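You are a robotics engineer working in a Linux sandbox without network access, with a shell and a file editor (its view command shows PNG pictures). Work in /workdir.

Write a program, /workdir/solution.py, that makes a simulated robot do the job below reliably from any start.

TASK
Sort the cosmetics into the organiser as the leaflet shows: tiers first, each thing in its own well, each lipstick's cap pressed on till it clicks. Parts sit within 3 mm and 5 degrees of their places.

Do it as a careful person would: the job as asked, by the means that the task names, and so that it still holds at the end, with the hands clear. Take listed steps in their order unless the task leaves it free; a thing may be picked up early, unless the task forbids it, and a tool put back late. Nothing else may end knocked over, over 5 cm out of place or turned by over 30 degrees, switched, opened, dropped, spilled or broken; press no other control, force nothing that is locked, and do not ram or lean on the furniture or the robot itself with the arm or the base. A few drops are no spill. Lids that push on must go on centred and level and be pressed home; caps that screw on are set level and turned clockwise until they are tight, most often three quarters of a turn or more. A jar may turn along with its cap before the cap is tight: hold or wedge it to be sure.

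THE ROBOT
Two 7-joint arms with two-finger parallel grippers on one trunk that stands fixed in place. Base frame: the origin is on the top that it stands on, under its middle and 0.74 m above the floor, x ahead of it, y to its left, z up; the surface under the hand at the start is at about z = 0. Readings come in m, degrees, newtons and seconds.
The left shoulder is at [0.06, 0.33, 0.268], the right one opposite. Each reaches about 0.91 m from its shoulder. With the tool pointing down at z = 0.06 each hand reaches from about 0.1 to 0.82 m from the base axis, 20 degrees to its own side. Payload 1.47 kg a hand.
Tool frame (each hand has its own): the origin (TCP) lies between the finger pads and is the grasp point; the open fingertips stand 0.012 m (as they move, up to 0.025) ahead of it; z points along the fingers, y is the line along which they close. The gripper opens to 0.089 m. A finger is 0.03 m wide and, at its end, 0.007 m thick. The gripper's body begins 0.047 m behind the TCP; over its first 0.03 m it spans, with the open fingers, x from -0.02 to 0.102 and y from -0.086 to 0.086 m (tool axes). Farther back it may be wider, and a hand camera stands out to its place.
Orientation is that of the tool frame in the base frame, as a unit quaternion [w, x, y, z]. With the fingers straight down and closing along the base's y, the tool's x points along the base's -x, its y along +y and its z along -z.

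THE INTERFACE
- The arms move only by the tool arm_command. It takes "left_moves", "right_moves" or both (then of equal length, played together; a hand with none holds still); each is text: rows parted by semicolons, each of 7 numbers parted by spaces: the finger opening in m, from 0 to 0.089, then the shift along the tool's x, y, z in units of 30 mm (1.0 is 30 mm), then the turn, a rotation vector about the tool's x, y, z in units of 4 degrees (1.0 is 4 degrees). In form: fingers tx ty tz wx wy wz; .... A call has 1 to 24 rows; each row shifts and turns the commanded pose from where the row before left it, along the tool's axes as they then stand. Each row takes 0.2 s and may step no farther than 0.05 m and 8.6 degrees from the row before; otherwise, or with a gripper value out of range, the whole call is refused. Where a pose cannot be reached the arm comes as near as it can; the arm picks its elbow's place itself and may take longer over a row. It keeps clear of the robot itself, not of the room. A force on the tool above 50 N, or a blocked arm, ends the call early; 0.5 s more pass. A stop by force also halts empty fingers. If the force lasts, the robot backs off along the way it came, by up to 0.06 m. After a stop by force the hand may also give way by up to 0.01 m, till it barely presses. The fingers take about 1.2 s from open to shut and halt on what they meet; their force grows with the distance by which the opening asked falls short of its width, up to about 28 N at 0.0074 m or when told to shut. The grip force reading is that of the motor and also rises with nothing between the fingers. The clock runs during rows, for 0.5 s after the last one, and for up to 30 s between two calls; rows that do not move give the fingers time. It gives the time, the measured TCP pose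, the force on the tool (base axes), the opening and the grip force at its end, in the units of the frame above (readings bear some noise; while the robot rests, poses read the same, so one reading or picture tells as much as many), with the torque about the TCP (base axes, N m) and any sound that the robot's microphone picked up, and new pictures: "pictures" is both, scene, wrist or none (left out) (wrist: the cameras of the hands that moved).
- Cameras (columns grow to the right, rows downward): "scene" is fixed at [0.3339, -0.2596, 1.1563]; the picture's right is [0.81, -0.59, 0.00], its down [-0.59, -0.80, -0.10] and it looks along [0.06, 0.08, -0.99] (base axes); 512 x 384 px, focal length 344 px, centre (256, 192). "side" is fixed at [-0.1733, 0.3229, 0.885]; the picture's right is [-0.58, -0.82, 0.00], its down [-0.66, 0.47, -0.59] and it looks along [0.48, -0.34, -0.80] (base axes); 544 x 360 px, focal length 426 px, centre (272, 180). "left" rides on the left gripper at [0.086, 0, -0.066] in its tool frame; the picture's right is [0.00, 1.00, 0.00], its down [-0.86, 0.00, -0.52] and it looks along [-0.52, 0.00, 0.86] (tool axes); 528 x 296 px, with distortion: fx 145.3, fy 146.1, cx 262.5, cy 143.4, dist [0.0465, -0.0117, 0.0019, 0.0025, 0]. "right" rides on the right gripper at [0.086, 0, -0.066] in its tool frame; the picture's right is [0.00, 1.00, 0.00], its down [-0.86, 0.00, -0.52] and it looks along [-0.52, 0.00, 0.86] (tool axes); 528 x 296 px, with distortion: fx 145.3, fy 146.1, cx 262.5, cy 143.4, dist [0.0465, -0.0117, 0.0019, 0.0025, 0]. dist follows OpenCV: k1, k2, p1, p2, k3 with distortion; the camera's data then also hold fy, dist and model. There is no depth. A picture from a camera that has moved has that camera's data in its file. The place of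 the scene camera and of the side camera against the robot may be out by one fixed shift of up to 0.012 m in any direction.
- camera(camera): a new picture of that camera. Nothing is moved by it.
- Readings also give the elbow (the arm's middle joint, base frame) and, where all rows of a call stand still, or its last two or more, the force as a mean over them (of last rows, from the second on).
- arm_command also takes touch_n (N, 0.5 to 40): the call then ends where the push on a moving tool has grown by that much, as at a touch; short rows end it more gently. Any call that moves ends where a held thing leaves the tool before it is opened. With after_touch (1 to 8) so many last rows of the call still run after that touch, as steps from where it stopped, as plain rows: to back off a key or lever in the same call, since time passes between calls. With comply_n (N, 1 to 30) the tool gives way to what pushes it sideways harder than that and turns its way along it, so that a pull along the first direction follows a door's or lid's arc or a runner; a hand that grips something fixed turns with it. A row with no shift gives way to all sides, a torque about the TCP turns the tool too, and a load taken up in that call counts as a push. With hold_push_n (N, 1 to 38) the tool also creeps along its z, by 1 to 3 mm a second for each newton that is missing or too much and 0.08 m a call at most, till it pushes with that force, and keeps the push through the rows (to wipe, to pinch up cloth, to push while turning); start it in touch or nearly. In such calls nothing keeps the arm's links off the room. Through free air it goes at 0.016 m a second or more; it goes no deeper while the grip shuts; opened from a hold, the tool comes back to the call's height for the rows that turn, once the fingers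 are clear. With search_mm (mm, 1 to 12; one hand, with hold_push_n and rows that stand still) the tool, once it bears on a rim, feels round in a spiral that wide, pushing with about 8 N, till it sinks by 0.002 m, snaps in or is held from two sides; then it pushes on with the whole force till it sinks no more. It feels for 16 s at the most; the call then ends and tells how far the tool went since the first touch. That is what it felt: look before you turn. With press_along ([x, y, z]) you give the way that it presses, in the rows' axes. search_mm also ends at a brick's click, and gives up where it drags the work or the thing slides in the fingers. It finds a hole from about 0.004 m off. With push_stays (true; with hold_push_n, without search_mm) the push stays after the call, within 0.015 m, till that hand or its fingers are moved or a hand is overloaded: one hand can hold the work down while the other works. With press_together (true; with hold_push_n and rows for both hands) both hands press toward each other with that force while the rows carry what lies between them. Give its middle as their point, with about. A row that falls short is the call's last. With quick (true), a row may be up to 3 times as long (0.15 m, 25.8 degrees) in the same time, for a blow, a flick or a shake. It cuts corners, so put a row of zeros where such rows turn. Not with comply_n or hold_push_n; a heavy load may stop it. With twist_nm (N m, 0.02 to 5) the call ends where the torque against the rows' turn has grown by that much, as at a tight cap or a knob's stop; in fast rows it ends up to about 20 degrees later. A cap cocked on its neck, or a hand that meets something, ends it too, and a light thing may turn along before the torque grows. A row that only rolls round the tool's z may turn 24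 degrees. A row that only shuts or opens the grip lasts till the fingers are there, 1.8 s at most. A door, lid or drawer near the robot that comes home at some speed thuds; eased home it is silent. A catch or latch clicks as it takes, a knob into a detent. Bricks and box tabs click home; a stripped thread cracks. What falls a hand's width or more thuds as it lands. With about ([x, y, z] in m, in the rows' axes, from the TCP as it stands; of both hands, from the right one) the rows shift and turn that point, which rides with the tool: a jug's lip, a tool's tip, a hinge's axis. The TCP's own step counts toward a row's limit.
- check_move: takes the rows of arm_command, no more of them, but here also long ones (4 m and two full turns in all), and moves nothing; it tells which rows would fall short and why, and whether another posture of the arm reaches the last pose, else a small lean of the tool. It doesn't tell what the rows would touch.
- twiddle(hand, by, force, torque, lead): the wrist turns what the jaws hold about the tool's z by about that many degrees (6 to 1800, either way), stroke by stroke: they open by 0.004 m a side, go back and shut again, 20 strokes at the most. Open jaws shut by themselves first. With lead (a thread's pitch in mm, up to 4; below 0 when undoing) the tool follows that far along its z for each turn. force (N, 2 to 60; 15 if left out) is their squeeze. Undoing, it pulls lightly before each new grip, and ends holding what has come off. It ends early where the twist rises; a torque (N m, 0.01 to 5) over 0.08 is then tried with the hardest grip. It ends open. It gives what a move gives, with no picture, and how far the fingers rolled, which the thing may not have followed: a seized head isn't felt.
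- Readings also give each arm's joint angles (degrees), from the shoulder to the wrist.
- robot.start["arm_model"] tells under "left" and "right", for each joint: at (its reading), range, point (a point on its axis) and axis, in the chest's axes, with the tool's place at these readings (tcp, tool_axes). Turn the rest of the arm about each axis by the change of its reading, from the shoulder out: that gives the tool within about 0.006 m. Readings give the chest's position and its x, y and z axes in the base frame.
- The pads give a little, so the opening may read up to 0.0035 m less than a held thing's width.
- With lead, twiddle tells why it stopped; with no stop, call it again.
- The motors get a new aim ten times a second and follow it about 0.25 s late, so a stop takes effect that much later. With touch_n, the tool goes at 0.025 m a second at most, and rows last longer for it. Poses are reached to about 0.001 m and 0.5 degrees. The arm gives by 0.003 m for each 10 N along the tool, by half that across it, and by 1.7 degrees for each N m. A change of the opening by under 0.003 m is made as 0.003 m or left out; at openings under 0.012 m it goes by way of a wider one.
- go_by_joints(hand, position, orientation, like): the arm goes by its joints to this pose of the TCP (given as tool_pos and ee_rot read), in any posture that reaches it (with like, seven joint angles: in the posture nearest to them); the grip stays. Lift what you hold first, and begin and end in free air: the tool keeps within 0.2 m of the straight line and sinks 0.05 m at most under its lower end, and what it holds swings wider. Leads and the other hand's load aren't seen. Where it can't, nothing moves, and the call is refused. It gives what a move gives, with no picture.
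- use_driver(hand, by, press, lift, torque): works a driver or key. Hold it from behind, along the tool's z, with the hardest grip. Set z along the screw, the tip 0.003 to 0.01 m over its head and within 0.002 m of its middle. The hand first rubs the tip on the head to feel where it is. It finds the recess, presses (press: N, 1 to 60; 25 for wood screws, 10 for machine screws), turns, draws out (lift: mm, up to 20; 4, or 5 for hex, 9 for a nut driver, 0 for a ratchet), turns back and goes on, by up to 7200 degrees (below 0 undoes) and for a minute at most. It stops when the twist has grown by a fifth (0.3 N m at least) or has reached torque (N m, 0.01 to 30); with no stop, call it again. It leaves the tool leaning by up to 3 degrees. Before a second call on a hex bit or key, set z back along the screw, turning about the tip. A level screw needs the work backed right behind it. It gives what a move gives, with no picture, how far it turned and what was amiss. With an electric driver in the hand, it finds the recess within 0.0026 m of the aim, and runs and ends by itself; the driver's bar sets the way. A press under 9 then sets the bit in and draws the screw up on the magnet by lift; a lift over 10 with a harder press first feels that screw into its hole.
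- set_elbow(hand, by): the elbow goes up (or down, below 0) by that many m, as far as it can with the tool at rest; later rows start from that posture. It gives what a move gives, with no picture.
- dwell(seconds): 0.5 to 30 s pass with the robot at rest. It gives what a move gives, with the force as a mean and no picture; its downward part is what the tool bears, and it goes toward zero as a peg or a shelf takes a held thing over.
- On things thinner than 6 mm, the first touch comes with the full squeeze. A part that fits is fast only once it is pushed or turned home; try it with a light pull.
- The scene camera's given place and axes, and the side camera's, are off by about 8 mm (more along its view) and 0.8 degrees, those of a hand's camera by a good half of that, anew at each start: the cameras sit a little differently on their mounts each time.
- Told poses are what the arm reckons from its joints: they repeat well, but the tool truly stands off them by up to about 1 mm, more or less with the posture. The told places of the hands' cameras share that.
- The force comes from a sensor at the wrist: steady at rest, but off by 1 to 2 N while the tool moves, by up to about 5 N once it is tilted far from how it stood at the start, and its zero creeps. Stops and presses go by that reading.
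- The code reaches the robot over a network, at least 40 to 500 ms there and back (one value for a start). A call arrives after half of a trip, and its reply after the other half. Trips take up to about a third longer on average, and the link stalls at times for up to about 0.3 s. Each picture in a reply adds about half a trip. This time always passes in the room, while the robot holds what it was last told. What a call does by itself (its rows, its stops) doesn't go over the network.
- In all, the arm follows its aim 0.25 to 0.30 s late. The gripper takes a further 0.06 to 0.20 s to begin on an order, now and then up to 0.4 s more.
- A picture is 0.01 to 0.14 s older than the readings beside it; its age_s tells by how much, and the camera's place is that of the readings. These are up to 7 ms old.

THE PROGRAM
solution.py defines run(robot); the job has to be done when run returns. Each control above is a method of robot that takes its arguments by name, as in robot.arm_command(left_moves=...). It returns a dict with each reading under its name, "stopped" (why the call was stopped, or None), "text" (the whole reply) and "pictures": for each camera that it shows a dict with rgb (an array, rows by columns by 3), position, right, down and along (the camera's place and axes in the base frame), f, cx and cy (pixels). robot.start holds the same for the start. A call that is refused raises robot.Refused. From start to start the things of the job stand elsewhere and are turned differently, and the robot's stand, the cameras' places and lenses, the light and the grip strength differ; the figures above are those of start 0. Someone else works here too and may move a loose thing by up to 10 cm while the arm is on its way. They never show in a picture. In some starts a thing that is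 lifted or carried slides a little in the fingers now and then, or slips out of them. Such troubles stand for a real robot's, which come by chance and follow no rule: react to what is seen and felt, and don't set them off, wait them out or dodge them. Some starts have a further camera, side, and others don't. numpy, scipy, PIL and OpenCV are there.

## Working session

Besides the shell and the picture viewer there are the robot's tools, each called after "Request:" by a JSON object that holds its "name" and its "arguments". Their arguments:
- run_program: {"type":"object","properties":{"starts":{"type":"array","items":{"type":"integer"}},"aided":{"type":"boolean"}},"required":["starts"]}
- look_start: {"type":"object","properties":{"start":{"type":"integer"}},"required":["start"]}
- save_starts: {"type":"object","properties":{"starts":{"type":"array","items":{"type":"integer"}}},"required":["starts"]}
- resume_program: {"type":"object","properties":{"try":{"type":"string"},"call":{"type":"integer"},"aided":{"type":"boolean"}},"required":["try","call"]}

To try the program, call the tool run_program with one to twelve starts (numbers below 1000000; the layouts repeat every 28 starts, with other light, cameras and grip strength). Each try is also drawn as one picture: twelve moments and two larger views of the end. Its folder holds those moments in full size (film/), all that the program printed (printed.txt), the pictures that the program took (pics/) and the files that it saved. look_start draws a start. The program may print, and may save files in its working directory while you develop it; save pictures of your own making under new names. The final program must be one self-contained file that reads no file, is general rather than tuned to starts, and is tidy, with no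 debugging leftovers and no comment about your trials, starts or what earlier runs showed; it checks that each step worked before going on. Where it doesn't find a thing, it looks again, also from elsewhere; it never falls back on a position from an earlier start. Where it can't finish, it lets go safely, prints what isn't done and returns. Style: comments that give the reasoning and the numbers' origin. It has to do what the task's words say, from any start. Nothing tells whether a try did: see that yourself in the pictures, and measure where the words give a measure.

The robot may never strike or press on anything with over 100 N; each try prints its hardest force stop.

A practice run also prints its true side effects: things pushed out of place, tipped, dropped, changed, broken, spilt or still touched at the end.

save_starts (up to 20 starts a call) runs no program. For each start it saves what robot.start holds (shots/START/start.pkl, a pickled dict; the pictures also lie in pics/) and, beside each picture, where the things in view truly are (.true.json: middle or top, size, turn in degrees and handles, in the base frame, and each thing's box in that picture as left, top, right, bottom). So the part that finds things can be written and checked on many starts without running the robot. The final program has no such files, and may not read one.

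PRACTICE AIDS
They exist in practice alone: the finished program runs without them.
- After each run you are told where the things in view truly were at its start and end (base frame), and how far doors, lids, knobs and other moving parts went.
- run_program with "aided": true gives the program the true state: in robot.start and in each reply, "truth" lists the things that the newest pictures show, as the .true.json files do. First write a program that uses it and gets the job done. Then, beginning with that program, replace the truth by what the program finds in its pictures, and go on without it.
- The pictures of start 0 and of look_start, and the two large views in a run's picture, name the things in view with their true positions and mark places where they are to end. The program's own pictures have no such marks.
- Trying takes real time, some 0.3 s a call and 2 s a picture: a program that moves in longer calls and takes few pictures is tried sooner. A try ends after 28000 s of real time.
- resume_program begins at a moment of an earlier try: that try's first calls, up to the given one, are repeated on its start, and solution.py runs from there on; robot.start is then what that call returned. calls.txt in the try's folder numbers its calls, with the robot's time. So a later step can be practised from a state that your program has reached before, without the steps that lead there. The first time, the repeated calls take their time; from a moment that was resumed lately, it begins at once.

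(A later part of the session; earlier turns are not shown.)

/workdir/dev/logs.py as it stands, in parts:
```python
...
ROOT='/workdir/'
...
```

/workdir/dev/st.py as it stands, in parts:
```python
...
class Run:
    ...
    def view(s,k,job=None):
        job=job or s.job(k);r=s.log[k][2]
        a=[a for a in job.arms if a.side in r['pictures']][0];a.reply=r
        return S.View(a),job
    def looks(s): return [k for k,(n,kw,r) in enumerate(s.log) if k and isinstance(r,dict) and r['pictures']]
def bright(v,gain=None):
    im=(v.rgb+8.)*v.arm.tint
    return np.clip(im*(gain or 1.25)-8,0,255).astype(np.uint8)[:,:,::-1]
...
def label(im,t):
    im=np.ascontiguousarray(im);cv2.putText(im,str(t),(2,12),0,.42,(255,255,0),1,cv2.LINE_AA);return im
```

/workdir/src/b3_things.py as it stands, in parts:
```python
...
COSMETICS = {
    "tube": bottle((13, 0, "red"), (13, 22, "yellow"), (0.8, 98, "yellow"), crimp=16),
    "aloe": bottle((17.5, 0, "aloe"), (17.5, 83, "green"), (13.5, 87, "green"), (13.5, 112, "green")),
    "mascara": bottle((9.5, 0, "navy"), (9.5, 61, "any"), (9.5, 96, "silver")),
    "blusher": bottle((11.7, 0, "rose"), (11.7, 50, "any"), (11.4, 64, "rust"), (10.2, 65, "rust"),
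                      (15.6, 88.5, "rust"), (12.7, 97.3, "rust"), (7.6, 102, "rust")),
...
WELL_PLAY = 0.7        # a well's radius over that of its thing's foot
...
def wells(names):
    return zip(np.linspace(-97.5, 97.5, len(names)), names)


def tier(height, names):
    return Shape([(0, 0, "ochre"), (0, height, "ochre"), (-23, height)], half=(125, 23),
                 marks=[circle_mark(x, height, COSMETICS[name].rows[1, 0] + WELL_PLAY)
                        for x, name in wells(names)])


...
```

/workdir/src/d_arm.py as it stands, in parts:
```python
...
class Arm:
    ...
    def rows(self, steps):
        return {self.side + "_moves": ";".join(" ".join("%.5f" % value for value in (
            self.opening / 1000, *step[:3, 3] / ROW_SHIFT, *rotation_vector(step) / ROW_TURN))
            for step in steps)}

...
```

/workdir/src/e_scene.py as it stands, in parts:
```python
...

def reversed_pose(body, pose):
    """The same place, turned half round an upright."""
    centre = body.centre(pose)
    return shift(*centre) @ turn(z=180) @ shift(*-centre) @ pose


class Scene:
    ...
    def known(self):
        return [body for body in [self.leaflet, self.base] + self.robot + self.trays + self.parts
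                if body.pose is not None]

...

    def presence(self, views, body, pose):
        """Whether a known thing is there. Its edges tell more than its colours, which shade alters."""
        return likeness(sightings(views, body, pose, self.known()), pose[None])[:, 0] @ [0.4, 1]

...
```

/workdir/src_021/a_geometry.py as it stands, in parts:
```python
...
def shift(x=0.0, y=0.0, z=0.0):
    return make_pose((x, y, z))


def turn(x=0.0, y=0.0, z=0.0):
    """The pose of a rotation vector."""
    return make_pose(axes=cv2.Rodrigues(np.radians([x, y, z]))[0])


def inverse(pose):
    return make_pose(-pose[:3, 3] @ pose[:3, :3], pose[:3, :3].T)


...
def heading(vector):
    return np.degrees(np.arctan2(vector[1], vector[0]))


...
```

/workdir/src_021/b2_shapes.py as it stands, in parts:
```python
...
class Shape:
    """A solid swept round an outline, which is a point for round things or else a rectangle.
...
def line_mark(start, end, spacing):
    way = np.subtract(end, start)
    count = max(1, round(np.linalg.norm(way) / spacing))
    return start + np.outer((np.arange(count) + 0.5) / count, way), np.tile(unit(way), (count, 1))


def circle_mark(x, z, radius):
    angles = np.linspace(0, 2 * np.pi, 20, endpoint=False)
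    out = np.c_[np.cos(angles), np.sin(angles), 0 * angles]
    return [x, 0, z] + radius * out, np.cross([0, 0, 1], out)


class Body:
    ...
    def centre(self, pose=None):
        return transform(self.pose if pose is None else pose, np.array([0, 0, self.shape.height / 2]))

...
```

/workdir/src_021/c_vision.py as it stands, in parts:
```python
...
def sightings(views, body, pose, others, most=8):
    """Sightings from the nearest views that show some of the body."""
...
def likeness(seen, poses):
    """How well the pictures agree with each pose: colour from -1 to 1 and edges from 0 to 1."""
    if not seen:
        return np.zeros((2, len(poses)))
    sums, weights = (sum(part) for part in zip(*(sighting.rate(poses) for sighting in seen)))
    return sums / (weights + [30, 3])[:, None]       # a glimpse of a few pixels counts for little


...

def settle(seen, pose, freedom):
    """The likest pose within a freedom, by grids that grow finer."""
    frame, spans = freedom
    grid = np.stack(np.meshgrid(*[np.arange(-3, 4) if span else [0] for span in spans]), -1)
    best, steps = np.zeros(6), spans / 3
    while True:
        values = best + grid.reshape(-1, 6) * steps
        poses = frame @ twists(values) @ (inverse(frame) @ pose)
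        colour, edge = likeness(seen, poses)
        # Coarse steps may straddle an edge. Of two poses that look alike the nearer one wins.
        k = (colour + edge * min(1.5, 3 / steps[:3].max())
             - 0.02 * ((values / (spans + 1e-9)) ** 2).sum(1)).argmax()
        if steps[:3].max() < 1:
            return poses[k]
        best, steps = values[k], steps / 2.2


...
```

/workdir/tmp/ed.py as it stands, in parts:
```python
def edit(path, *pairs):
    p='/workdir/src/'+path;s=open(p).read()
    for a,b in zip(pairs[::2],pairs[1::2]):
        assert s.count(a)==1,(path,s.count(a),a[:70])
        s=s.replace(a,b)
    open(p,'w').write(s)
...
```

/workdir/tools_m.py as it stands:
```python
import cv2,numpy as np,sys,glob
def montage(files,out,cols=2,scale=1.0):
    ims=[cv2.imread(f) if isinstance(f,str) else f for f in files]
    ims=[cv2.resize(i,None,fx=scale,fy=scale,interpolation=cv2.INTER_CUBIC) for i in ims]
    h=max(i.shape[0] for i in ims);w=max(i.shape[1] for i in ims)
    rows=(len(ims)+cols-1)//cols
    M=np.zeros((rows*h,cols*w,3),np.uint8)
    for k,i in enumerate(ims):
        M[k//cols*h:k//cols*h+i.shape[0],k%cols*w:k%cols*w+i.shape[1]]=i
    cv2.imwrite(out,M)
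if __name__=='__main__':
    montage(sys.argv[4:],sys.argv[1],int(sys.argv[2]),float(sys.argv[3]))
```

```bash
cd /workdir && sed -n 301,566p src/g_job.py; cat dev/rec.py; cat tmp/ed.py
```

```text
        slid = settle(seen, body.pose, (pads, np.array(spans)))
        merits = likeness(seen, np.array([body.pose, slid])).sum(0)
        note('inhand', merits, *[np.r_[(d := inverse(pads) @ p @ inverse(before) @ pads)[:3, 3], rotation_vector(d)][[2, 4]] for p in (slid,)])  # DEV
        if merits[1] > merits[0] + margin:
            body.pose = slid
            arm.grip = inverse(arm.pose()) @ body.pose

    def release(self, arm, hold, under=None):
        body, arm.held = arm.held, None
        arm.fingers(self.planner.opening(arm.pose(), body, hold, under))
        self.rise(arm)

    def set_down(self, arm, hold, goal):
        """Onto the table, by touch."""
        body = arm.held
        self.travel(arm, goal @ inverse(arm.grip))
        self.check_grip(arm, arm.look())
        tool = goal @ inverse(arm.grip)
        if not self.come_down(arm, shift(z=8) @ tool) and (body.pose - goal)[2, 3] > 15:
            self.scene.clutter = np.r_[self.scene.clutter, [goal[:3, 3]]]
            raise Trouble("something is in the way of the %s" % body.name)
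        arm.feel(shift(z=-8) @ tool, CREEP)
        note('down', body.name, (body.pose - goal)[:3, 3])  # DEV
        body.pose, body.doubt = goal, 3.0
        self.release(arm, hold)

    def insert(self, arm, hold, goal):
        """Into its holder: lined up by sight just over the rim, then lowered by touch."""
        body, holder = arm.held, arm.held.holder
        seat = inverse(holder.pose) @ goal
        depth = holder.shape.height - seat[2, 3]
        rim = SLEEVE_TOP - CAP_SEAT if body in self.scene.caps else depth

        def tool(height):
            return shift(z=height) @ holder.pose @ seat @ inverse(arm.grip)

        def left_to_go():
            foot = body.shape.ring(body.shape.rows[1, 0], 0, 12)[0]
            return transform(inverse(holder.pose @ seat) @ body.pose, foot)[:, 2].max()

        def look(span):
            view = arm.look()
            self.check_grip(arm, view)
            self.confirm(view, holder, span, body)

        def stuck():
            """Whether it is short of its seat, and hasn't just slid down in the fingers."""
            if left_to_go() > depth / 3 and not body.shape.round:
                look(2)
            return left_to_go() > depth / 3

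        self.planner.tried.append((arm, tool(0)))
        self.travel(arm, tool(0))
        look(4)
        if not self.come_down(arm, tool(depth + 8)):
            look(2)
            if left_to_go() > depth + 16:
                raise Trouble("something is in the way of the %s" % body.name)
            arm.lift(8)
        for _ in range(3):
            look(2)
            arm.align(tool(depth + 4))
            arm.feel(tool(-5), CREEP)
            note('insert', body.name, (body.pose - holder.pose @ seat)[:3, 3], left_to_go())  # DEV
            if stuck():                       # it may only have grazed the rim
                arm.push_down(8, 8)
                note('PUSH', (body.pose - holder.pose @ seat)[:3, 3], left_to_go())  # DEV
                if left_to_go() > rim - 4:
                    arm.push_down(6, 8, search_mm=5)
                elif stuck():
                    arm.push_down(20, 8)
                note('SEARCH', (body.pose - holder.pose @ seat)[:3, 3], left_to_go(), str(arm.reply['stopped'])[30:60])  # DEV
            # What is 6 deep in a well finds the rest of the way by itself.
            if holder in self.scene.tiers and left_to_go() < depth - 6 or not stuck():
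                body.pose, body.doubt = holder.pose @ seat, 0.7
                self.release(arm, hold, holder)
                self.planner.tried.pop()
                return
            arm.lift(depth + 12 - left_to_go())
        raise Trouble("the %s doesn't go into its place" % body.name)

    def press_home(self, body):
        """The shut fingertips press on the cap's top, harder each time, till it clicks."""
        top = body.shape.height
        holds = [Hold(body, tool_pose((0, 0, top), yaw, lean), abs(lean) / 3)
                 for lean in (0, -10, 10) for yaw in range(0, 360, 15)]
        plan = self.planner.choose(body, holds, [(body.pose, 0)], under=body.holder, in_hand=True)[0]
        if plan is None:
            raise Trouble("the fingers can't get at the %s" % body.name)
        arm, hold, _ = plan
        arm.fingers(30)
        self.travel(arm, body.pose @ hold.tool)
        self.confirm(arm.look(), body, 3)
        tool = body.pose @ hold.tool @ shift(z=fingertip(hold.width) - fingertip(0))
        arm.fingers(0)
        arm.clicks = 0
        self.come_down(arm, shift(z=10) @ tool)
        arm.feel(shift(z=-4) @ tool, CREEP)
        for force in (14, 22, 30, 37):
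            if not arm.clicks:
                arm.push_down(6, force)
                note('press', force, (arm.pose() - tool)[:3, 3])  # DEV
        self.rise(arm)
        if not arm.clicks:
            raise Trouble("the %s hasn't clicked" % body.name)
        self.clicked.add(body)

    def clear_hand(self):
        """After any trouble: the hand comes up, and what it holds goes back, or to a free spot."""
        arm = self.planner.working
        self.rise(arm)
        if arm.held:
            body = arm.held
            hold = Hold(body, inverse(arm.grip) @ shift(z=fingertip(arm.width())))
            rests = [np.eye(4), lying(body.shape) @ unrolled(lying(body.shape)) @ inverse(unrolled(body.pose))]
            goals = [(arm.taken_from, 0)] + self.planner.resting_poses(body, rests[not body.upright()])
            plan = self.planner.choose(body, [hold], goals, [arm], in_hand=True)[0]
            if plan:
                self.set_down(arm, hold, plan[2])
            else:
                arm.feel(shift(z=-200) @ arm.pose())
                self.release(arm, hold)
                raise Lost("the %s was put down where it was" % body.name, body)

    def shift_over(self, body, plan):
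        if plan is None:
            raise Trouble("the fingers can't get at the %s" % body.name)
        arm, hold, goal = plan
        note('PLAN over', body.name, arm.side, goal[:3, 3], goal[2, 2])  # DEV
        self.pick(arm, body, hold)
        self.set_down(arm, hold, goal)
        if body in self.scene.caps and body.upright():
            self.look_at_top(body)
        else:
            self.confirm(arm.look(), body, 5)

    def look_at_top(self, body):
        vantage = self.planner.vantage(body.centre(), self.planner.camera_bearing(), 66, (220, 280), body)
        if vantage is None:
            raise Trouble("the top of the %s can't be seen" % body.name)
        view = self.look_from(*vantage)
        ways = [body.pose, body.pose @ upside_down(body.shape)]
        body.pose = max((self.scene.judge([view], body, pose, 5) for pose in ways), key=lambda way: way[0])[1]
        self.confirm(view, body, 2)
        self.check_way_up(view, body)
        self.ends_known.add(body)

    def put_home(self, body):
        plan, cost = self.planner.homeward(body)
        if plan is None:        # no one arm and hold suit both places, so it goes by way of a third
            self.shift_over(body, self.planner.relay(body)[0])
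            return
        arm, hold, goal = plan
        note('PLAN home', body.name, arm.side, cost, hold.tool[:3, 3], hold.tool[2, 2], tool_yaw(inverse(body.home()) @ goal @ hold.tool), heading((inverse(body.home()) @ goal)[:3, 0]))  # DEV
        self.pick(arm, body, hold)
        self.insert(arm, hold, goal)
        view = arm.look()
        if body not in self.scene.caps:        # a cap hides its lipstick
            self.confirm(view, body.holder, 2)
        self.confirm(view, body, 6)
        note('HOME', body.name, (body.pose - body.home())[:3, 3])  # DEV
        if np.linalg.norm((body.pose - body.home())[:3, 3]) > 3:
            raise Lost("the %s doesn't sit in its place" % body.name, body)
        body.done = True

    def next_step(self, body):
        if body.done:
            self.press_home(body)
        elif body in self.scene.caps and body not in self.ends_known:
            if abs(body.pose[2, 2]) > 0.9:
                self.look_at_top(body)
            else:
                self.find_mouth(body)
                self.ends_known.add(body)
        elif body.upright():
            self.put_home(body)
        else:
            self.shift_over(body, self.planner.righting(body)[0])

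    def ready(self, body):
        return body.upright() and (body.done or body in self.ends_known)

    def finished(self, body):
        return body.done and (body in self.clicked or body not in self.scene.caps)

    def work_on(self, body, enough):
        """Takes one step after another with the body, whichever its state calls for."""
        troubles = 0
        for number in range(MOST_STEPS):
            try:
                self.clear_hand()
                if number == 0 and body.pose is None:
                    self.search(body)
                self.seek_lost()
                placeless = enough == self.finished and not (
                    body.holder is self.scene.base or body.holder.done)
                if body.pose is None or placeless or enough(body) or troubles > MOST_TROUBLES:
                    return
                self.next_step(body)
            except Trouble as trouble:
                print(trouble)
                note('TROUBLE', trouble)  # DEV
                troubles += 1
                if isinstance(trouble, Lost):
                    self.forget(trouble.body)

    def forget(self, body):
        """The base keeps its pose till it is found anew, since all goals hang on it."""
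        body.last_place = body.centre()
        if body is not self.scene.base:
            body.pose, body.done = None, False
        self.ends_known.discard(body)

    def seek_lost(self):
        for body in [self.scene.base] + self.scene.parts:
            if body.last_place is not None and (body.pose is None or body is self.scene.base):
                self.search(body)

    def work_through(self, bodies, enough):
        """What hasn't worked gets a second turn before the next stage begins."""
        for body in 2 * bodies:
            if body.pose is None or not enough(body):
                self.work_on(body, enough)

    def review(self):
        """A last look at the whole organiser. Tells whether all that was put in is still there."""
        scene = self.scene
        views = self.look_round(scene.base.centre(), (120, 180, 240))
        hidden = [cap.holder for cap in scene.caps if cap.done]
        gone = [body for body in scene.parts if body.done and views and body not in hidden
                and scene.presence(views, body, scene.judge(views, body, body.pose, 2)[1]) < 0.3]
        note('REVIEW', len(views), [scene.presence(views, body, scene.judge(views, body, body.pose, 2)[1]) for body in scene.parts if body.done])  # DEV
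        for body in gone:
            self.forget(body)
        return not gone

    def sort(self):
        scene = self.scene
        self.survey()
        for _ in range(2):
            self.work_through(scene.tiers, self.finished)
            # The caps lie behind the organiser, where its tall back row would be in the way.
            self.work_through(scene.caps, self.ready)
            for tier in reversed(scene.tiers):
                self.work_through([body for body in scene.cosmetics if body.holder is tier], self.finished)
            self.work_through(scene.caps, self.finished)
            if self.review():
                break

    def finish(self):
        for step in (self.clear_hand, lambda: self.park(self.planner.working)):
            try:
                step()
            except Trouble as trouble:
                print(trouble)


def run(robot):
    job = Job(robot)
    try:
        job.sort()
    except Trouble as trouble:
        print(trouble)
    job.finish()
    undone = [body.name for body in job.scene.parts if not job.finished(body)]
    print("not done: " + ", ".join(undone) if undone else "all is in its place")


_NOTES = []
_REC = [None]
_JOB = []
_STATES = {}
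_init = Job.__init__


def _new_init(self, robot):
    _init(self, robot); _JOB[:] = [self]


Job.__init__ = _new_init


def note(*items):
    def text(x):
        if isinstance(x, (np.ndarray, list, tuple)):
            return '[' + ' '.join(text(float(v)) for v in np.ravel(x)) + ']'
        if isinstance(x, (float, np.floating)):
            return ('%.2f' % x if abs(x) < 3 else '%.1f' % x if abs(x) < 100 else '%.0f' % x).replace('0.', '.', int(abs(x) < 0.995))
        return str(x)
    line = '%d ' % (len(_REC[0]._log) - 1 if _REC[0] else 0) + ' '.join(map(text, items))
    _NOTES.append(line)
    if _REC[0] and _JOB:
        j = _JOB[0]
        _STATES[len(_REC[0]._log) - 1] = dict(
            pose={b.name: b.pose for b in j.scene.known()}, done=[b.name for b in j.scene.parts if b.done],
            arms={a.side: (a.mount, a.tint, a.held and a.held.name, a.grip) for a in j.arms})
    if _REC[0] is None or _REC[0]._echo:
        print(line)


class _Recorder:
    def __init__(self, robot, echo=False):
        self._r = robot; self.start = robot.start; self.Refused = robot.Refused; self._echo = echo
        self._log = [('start', {}, self._strip(robot.start))]
    def _strip(self, r):
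        r = dict(r); r['pictures'] = {k: {a: (b if a != 'rgb' else int(b.astype('int64').sum())) for a, b in p.items()} for k, p in r.get('pictures', {}).items()}
        return r
    def __getattr__(self, name):
        def call(**kw):
            try:
                r = getattr(self._r, name)(**kw)
            except self.Refused as e:
                self._log.append((name, kw, str(e))); raise
            self._log.append((name, kw, self._strip(r)))
            if r.get('heard'): note('heard', r['heard'])
            if len(self._log) % 40 == 0: self._save()
            return r
        return call
    def _save(self):
        import pickle
        pickle.dump(_STATES, open('states.pkl', 'wb'))
        if self._echo: return
        pickle.dump(self._log, open('log.pkl', 'wb'))
        open('notes.txt', 'w').write('\n'.join(_NOTES) + '\n')


_run = run


def run(robot, echo=False):
    rec = _REC[0] = _Recorder(robot, echo)
    try:
        _run(rec)
    finally:
        rec._save()
def edit(path, *pairs):
    p='/workdir/src/'+path;s=open(p).read()
    for a,b in zip(pairs[::2],pairs[1::2]):
        assert s.count(a)==1,(path,s.count(a),a[:70])
        s=s.replace(a,b)
    open(p,'w').write(s)
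def between(path,start,end,new):
    p='/workdir/src/'+path;s=open(p).read()
    assert s.count(start)==1,(path,start)
    i=s.index(start);j=s.index(end,i+1) if end else len(s)
    open(p,'w').write(s[:i]+new+s[j:])
```

```bash
cd /workdir && cat dev/st.py dev/sh.py dev/tr.py && grep -n -E "TROUBLE|found|at home|stock" runs/023_start40/notes.txt | head -60; ls runs/023_start40 runs/023_start40/film; ls runs/023_start40/pics | wc -l
```

```text
from logs import *
S=full()
class Rb: pass
class Run:
    def __init__(s,run):
        s.log=load_log(run);s.states=pickle.load(open(ROOT+'runs/%s/states.pkl'%run,'rb'));s.name=run
    def job(s,k):
        rb=Rb();rb.start=s.log[0][2];job=S.Job(rb);sc=job.scene
        st=s.states[min([j for j in s.states if j>=k] or [max(s.states)])]
        sc.by={b.name:b for b in [sc.leaflet,sc.base]+sc.trays+sc.parts}
        for n,b in sc.by.items(): b.pose=st['pose'].get(n);b.done=n in st['done']
        for a in job.arms:
            a.mount,a.tint,h,a.grip=st['arms'][a.side];a.doubt=3;a.held=sc.by.get(h);a.reply=s.log[k][2]
        return job
    def view(s,k,job=None):
        job=job or s.job(k);r=s.log[k][2]
        a=[a for a in job.arms if a.side in r['pictures']][0];a.reply=r
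        return S.View(a),job
    def looks(s): return [k for k,(n,kw,r) in enumerate(s.log) if k and isinstance(r,dict) and r['pictures']]
def bright(v,gain=None):
    im=(v.rgb+8.)*v.arm.tint
    return np.clip(im*(gain or 1.25)-8,0,255).astype(np.uint8)[:,:,::-1]
def crop(v,b,others=(),size=150,dots=True,r=None,gain=None):
    c=v.project(b.centre()[None]);u=c[0][0];r=r or max(12,1.35*b.shape.reach*v.lens[0,0]/c[1][0]);sc=size/2/r
    M=np.array([[sc,0,size/2-u[0]*sc],[0,sc,size/2-u[1]*sc]])
    im=cv2.warpAffine(bright(v,gain),M,(size,size),flags=cv2.INTER_CUBIC)
    if dots:
        s=S.Sighting(v,b,b.pose,others)
        for q in v.project(S.transform(b.pose,s.points))[0]@M[:,:2].T+M[:,2]: cv2.circle(im,(int(q[0]*16),int(q[1]*16)),14,(0,255,0),-1,cv2.LINE_AA,4)
    return im
def whole(v,bodies,others,sc=2,gain=None):
    im=cv2.resize(bright(v,gain),None,fx=sc,fy=sc,interpolation=cv2.INTER_CUBIC)
    for b in bodies:
        if b.pose is None: continue
        s=S.Sighting(v,b,b.pose,others)
        for u in (v.project(S.transform(b.pose,s.points))[0]+.5)*sc-.5:
            cv2.circle(im,(int(u[0]*16),int(u[1]*16)),12,(0,255,0),-1,cv2.LINE_AA,4)
    return im
def label(im,t):
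    im=np.ascontiguousarray(im);cv2.putText(im,str(t),(2,12),0,.42,(255,255,0),1,cv2.LINE_AA);return im
from st import *
# sh.py size RUN:body:k,k.. ...
ims=[];size=int(sys.argv[1]);RR={}
for arg in sys.argv[2:]:
    run,name,ks=arg.split(':');R=RR.get(run) or RR.setdefault(run,Run(run))
    for k in map(int,ks.split(',')):
        k=max(j for j in R.looks() if j<=k)
        v,job=R.view(k);sc=job.scene;b=sc.by[name];j=k
        while b.pose is None: j-=1;b.pose=R.job(j).scene.by[name].pose
        ims.append(label(crop(v,b,sc.known(),size,r=max(25,1.6*b.shape.reach*145/v.project(b.centre()[None])[1][0])),'%s %d'%(run[9:],k)))
montage(ims,'../tmp/a.png',1300//size)
# tr.py RUN NAME k,k,..: truth against belief
from logs import *
run,name=sys.argv[1:3];tn=sys.argv[4] if len(sys.argv)>4 else name
log=pickle.load(open(ROOT+'runs/%s/log.pkl'%run,'rb'));st=pickle.load(open(ROOT+'runs/%s/states.pkl'%run,'rb'))
for k in eval(sys.argv[3]):
    r=log[k][2]
    if not isinstance(r,dict) or not r['pictures']: continue
    P=st[min(j for j in st if j>=k)]['pose'].get(name)
    T=[t for t in r.get('truth',[]) if tn in t['name']]
    if P is not None: T=sorted(T,key=lambda t:np.linalg.norm(np.array(t['centre'][:2])*1000-P[:2,3]))[:1]
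    print(k,None if P is None else (P[:3,3].round(1),round(np.degrees(np.arctan2(P[1,0],P[0,0])),1)),[(np.array(t['centre'])*1000,{a:b for a,b in t.items() if 'turn' in a or 'yaw' in a or 'tilt' in a}) for t in T])
41:99 found middle tier 1.47 [359 -365 .00] 1.00
42:99 found low tier 1.28 [273 -237 .00] 1.00
43:99 found high tier 1.20 [323 -542 .00] 1.00
44:99 found wax 1.55 [235 146 3.00] 1.00
45:99 found milk 1.44 [467 253 4.0] 1.00
46:99 found aloe 1.30 [531 251 4.0] 1.00
47:99 found primer 1.30 [281 282 3.0] 1.00
48:99 found blusher 1.29 [465 189 4.0] 1.00
49:99 found tube 1.20 [532 315 4.0] 1.00
50:99 found foundation 1.13 [470 381 4.0] 1.00
51:99 found purple lipstick 1.06 [226 210 3.0] 1.00
52:99 found mascara 1.06 [468 317 4.0] 1.00
53:99 found glitter 1.05 [216 273 3.00] 1.00
54:99 found pink lipstick 1.03 [208 336 3.0] 1.00
55:99 found red lipstick .95 [271 345 3.0] 1.00
56:99 found kabuki .94 [299 155 3.0] 1.00
57:99 found cologne .73 [290 218 3.0] 1.00
62:99 found red cap 1.39 [478 -89.0 10.5] .00
63:99 found purple cap 1.38 [457 -42.1 10.5] .00
64:99 found pink cap 1.37 [162 -24.5 10.5] .00
80:133 TROUBLE the low tier has slipped out of the fingers
87:152 stock base .94
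88:152 stock pink cap .94
89:152 at home? low tier .53 4.7
127:249 stock base .97
128:249 stock blue tray 1.17
129:249 stock dark tray 1.16
130:249 stock middle tier 1.11
131:249 stock high tier .98
132:249 stock kabuki .88
133:249 stock mascara .95
134:249 stock tube 1.06
135:249 stock blusher .96
136:249 stock aloe 1.14
137:249 stock cologne .80
138:249 stock primer 1.04
139:249 stock milk 1.20
140:249 stock foundation .96
141:249 stock glitter .98
142:249 stock wax 1.16
143:249 stock red lipstick .87
144:249 stock pink lipstick .87
145:249 stock purple lipstick .91
146:249 stock red cap 1.02
147:249 stock pink cap .97
148:249 stock purple cap 1.05
149:249 at home? low tier .53 3.9
165:273 TROUBLE something is in the way of the middle tier
185:307 TROUBLE something is in the way of the middle tier
202:338 TROUBLE something is in the way of the middle tier
221:372 TROUBLE something is in the way of the middle tier
233:398 TROUBLE the middle tier has slipped out of the fingers
240:417 at home? low tier .63 6.5
241:417 at home? middle tier .12 4.1
242:417 found middle tier 1.44 [444 -294 .00] 1.00
256:439 TROUBLE something is in the way of the middle tier
270:471 TROUBLE the base isn't where it was
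275:481 TROUBLE the high tier has slipped out of the fingers
283:503 stock base .93
284:503 stock red cap 1.03
runs/023_start40:
calls.txt
film
film.png
log.pkl
notes.txt
pics
printed.txt
solution.py
states.pkl

runs/023_start40/film:
00_0s.png
01_78s.png
02_134s.png
03_326s.png
04_644s.png
05_997s.png
06_1233s.png
07_1713s.png
08_2339s.png
09_3038s.png
10_3368s.png
11_3784s.png
614
```

```bash
cd /workdir/dev && cat logs.py && cat > v40.py <<'E'
from st import *
R=Run('023_start40');L=R.looks()
ims=[]
for lo,hi in((133,152),(481,503)):
    ks=[k for k in L if lo<=k<=hi];print(ks)
    for k in ks[:4]:
        v,job=R.view(k);ims.append(label(cv2.resize(bright(v),None,fx=1.25,fy=1.25,interpolation=cv2.INTER_CUBIC),k))
montage(ims,'../tmp/a.png',2)
E
OMP_NUM_THREADS=1 python3 v40.py
```

```text
import pickle,glob,cv2,numpy as np,json,os,sys,types
ROOT='/workdir/'
np.set_printoptions(suppress=True,precision=2,linewidth=200)
def load_log(run):
    """calls of a run with their pictures put back in"""
    log=pickle.load(open(ROOT+'runs/%s/log.pkl'%run,'rb'))
    ims={}
    for f in glob.glob(ROOT+'runs/%s/pics/*.png'%run):
        im=cv2.imread(f)[:,:,::-1].copy(); ims[int(im.astype('int64').sum())]=im
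    for name,kw,r in log:
        if isinstance(r,dict):
            for p in r['pictures'].values(): p['rgb']=ims.get(p['rgb'])
    return log
def truth(s):
    T={}
    for f in glob.glob(ROOT+'shots/%d/pics/*.true.json'%(s%28)):
        d=json.load(open(f))
        for t in (d if isinstance(d,list) else d.get('things',d)): T[(t['name'],tuple(t['centre']))]=t
    return list(T.values())
def module(parts='abcde'):
    m=types.ModuleType('S')
    for f in sorted(glob.glob(ROOT+'src/[%s]*_*.py'%parts)):
        exec(compile(open(f).read(),f,'exec'),m.__dict__)
    return m
sys.path.insert(0,ROOT)
from tools_m import montage
SURVEYS=['012_start0']+['013_start%d'%s for s in (1,2,4,5,6,8,11,14,21,23)]
def full():
    m=module('abcdefg');exec(compile(open(ROOT+'dev/rec.py').read(),'rec','exec'),m.__dict__);return m
[138, 141, 145, 148, 152]
[489, 492, 495, 498, 503]
```

View /workdir/tmp/a.png

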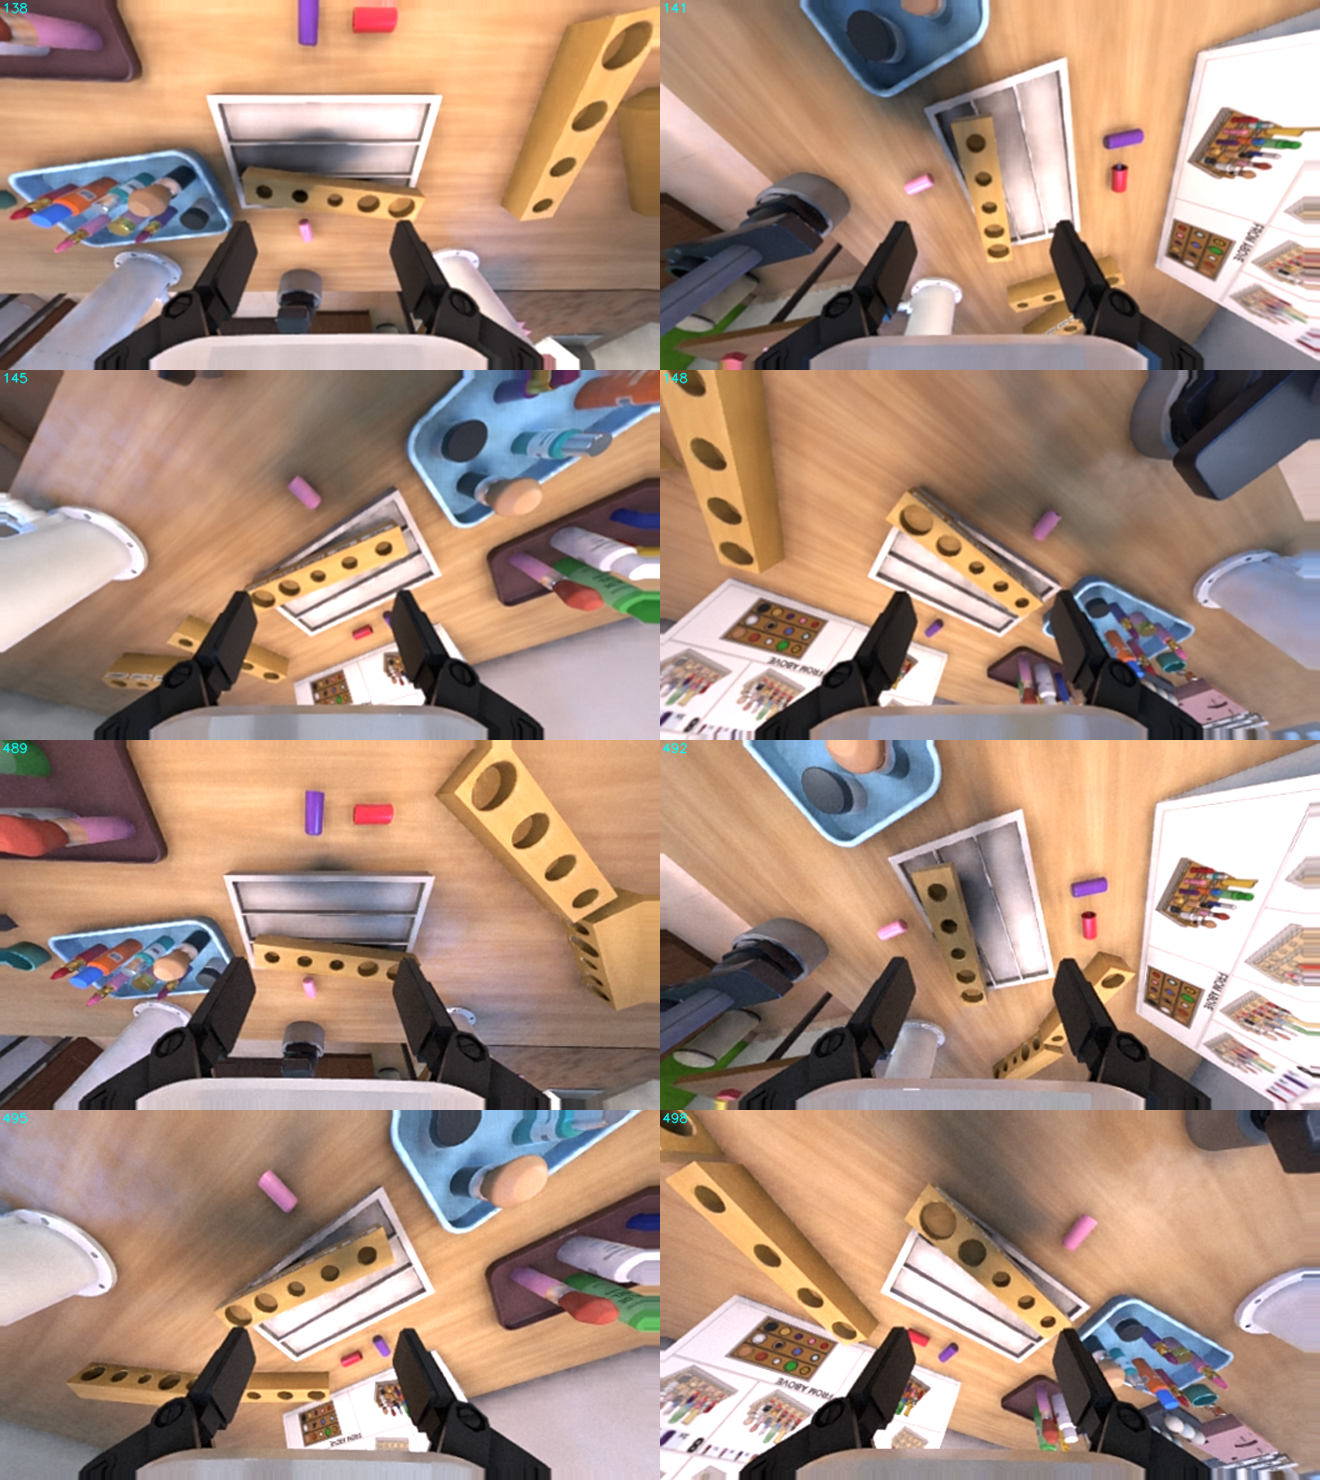

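```bash
cd /workdir && rm -rf src_023 && cp -r src src_023 && cd tmp && cat > e1.py <<'E'
from ed import *
edit('b3_things.py','''    return Shape([(0, 0, "ochre"), (0, height, "ochre"), (-23, height)], half=(125, 23),
                 marks=[circle_mark(x, height, COSMETICS[name].rows[1, 0] + WELL_PLAY)
                        for x, name in wells(names)])
''','''    corners = [line_mark((x, y, 0), (x, y, height), 8) for x in (-125, 125) for y in (-23, 23)]
    rims = [circle_mark(x, height, COSMETICS[name].rows[1, 0] + WELL_PLAY) for x, name in wells(names)]
    return Shape([(-23, 0, "ochre"), (0, 0, "ochre"), (0, height, "ochre"), (-23, height)],
                 half=(125, 23), marks=corners + rims)
''')
edit('c_vision.py','''def settle(seen, pose, freedom):''','''def off_table(body, pose, span):
    """The other three freedoms, for a body that has fallen onto something: height and slant."""
    along = pose[:3, 2 if body.shape.round and abs(pose[2, 2]) < 0.7 else 0]
    frame = shift(*body.centre(pose)) @ turn(z=heading(along))
    return frame, np.array([0, 0, span, span, min(np.degrees(span / body.shape.reach), 25), 0])


def settle(seen, pose, freedom):''')
edit('e_scene.py','''def reversed_pose(body, pose):''','''def on_side(shape):
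    """The same for a tier."""
    return shift(0, shape.height / 2, shape.half[1]) @ turn(x=90)


def rolled(body, pose, angle):
    """The same place, turned about the body's own x through its middle."""
    middle = shift(z=body.shape.height / 2)
    return pose @ middle @ turn(x=angle) @ inverse(middle)


def reversed_pose(body, pose):''',
'''    def presence(self, views, body, pose):''','''    def judge_fallen(self, views, body, pose, spans):
        """The same for a body that may lie at any height and slant."""
        for span in spans:
            seen = sightings(views, body, pose, self.known(), 5)
            for freedom in (off_table, on_table):
                pose = settle(seen, pose, freedom(body, pose, span))
        return likeness(sightings(views, body, pose, self.known()), pose[None]).sum(), pose

    def presence(self, views, body, pose):''')
E
python3 e1.py && cd ../dev && cat > f1.py <<'E'
from st import *
import time
def views_of(R,lo,hi):
    job=R.job(hi);return [R.view(k,job)[0] for k in R.looks() if lo<=k<=hi],job
R=Run('023_start40');print([k for k in R.looks() if 480<k<640])
print(open(ROOT+'runs/023_start40/notes.txt').read().split('\n481 ')[1][:2500])
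E
OMP_NUM_THREADS=1 python3 f1.py | cut -c1-110
```

```text
[489, 492, 495, 498, 503, 510, 513, 517, 520, 523, 526, 530, 533, 537, 542, 545, 550, 554, 563, 567, 571, 587,
TROUBLE the high tier has slipped out of the fingers
483 travel right [395 -60.0 180] -180 room 99.0 [.00 .00]
487   elbow [15.2 -4.8 23.2 36.8] [38.8 -4.4 -.00 38.6] [30.6 -4.4 8.0 38.1]
489 travel right [349 3.9 180] -108 room 99.0 [.00 .00]
492 travel right [274 -20.5 180] -36.0 room 99.0 [.00 .00]
495 travel right [274 -99.5 180] 36.0 room 99.0 [.00 .00]
498 travel right [349 -124 180] -252 room 99.0 [.00 .00]
501   elbow [-3.0 -23.3 36.4 93.6] [35.4 -18.8 -.04 107] [36.5 -18.7 -1.10 107]
503 stock base .93
503 stock red cap 1.03
503 stock pink cap 1.01
503 stock purple cap 1.06
503 at home? low tier .47 3.5
503 at home? high tier -.00 2.99
503 travel right [391 -542 180] -180 room 99.0 [.00 .00]
505   elbow [26.9 -16.7 -22.2 48.9] [3.9 -15.5 -.02 42.7] [3.7 -15.5 .10 42.6]
507   elbow [-5.0 -12.5 -21.0 -15.7] [-26.7 -11.6 -.01 -20.2] [-25.7 -11.7 -.90 -19.7]
510 travel right [344 -478 180] -108 room 99.0 [.00 .00]
513 travel right [269 -503 180] -36.0 room 95.2 [.00 .00]
517 travel right [269 -582 180] 36.0 room 94.8 [.00 .00]
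520 travel right [344 -606 180] -252 room 99.0 [.00 .00]
523 at home? low tier .47 2.12
523 at home? high tier -.13 4.8
523 travel right [440 -650 230] 90.0 room 39.0 [.00 .00]
526 travel right [440 -450 230] 90.0 room 39.0 [.00 .00]
528   elbow [-49.2 -15.9 29.5 65.7] [-17.4 -13.8 .01 72.9] [-17.3 -13.8 -.10 72.9]
530 travel right [440 -250 230] 90.0 room 99.0 [.00 .00]
533 travel right [440 -50.0 230] 90.0 room 99.0 [.00 .00]
535   elbow [4.2 .60 32.5 127] [36.6 .49 .00 127] [4.2 .50 32.5 127]
537 travel right [260 -50.0 230] -90.0 room 99.0 [.00 .00]
538   elbow [4.2 .50 32.5 127] [36.6 .40 .00 126] [4.2 .50 32.5 127]
542 travel right [260 -250 230] -90.0 room 71.7 [.00 .00]
545 travel right [260 -450 230] -90.0 room 70.1 [.00 .00]
548   elbow [7.0 -58.4 -28.8 -95.2] [-31.2 -50.4 -.04 -121] [-28.4 -50.4 -2.10 -120]
550 travel right [260 -650 230] -90.0 room 99.0 [.00 .00]
552   elbow [-34.1 -18.8 -22.1 -142] [-58.3 -17.5 -.00 -148] [-55.6 -17.5 -2.50 -148]
554 travel right [300 -100 160] -240 room 99.0 [.00 .00]
556   elbow [-50.3 -20.2 20.5 -80.6] [-28.1 -18.8 -.00 -73.8] [-27.0 -18.8 -1.10 -73.4]
558   elbow [-20.4 -22.5 23.1 -2.90] [4.0 -20.7 .02 5.8] [3.9 -20.7 .00 5.4]
560   elbow [8.1 -23.0 22.8 65.4] [31.5 -21.3 .02 74.1] [30.7 -21.2 .70 73.5]
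563 travel right [330 -150 160] 30.0 room 99.0 [.00 .00]
567 travel right [400 -120 160] -60.0 room 99.0 [.00 .00]
569   elbow [64.4 -9.3 -32.1 -83.4] [31.7 -7.9 -.00 -88.4] [31.
```

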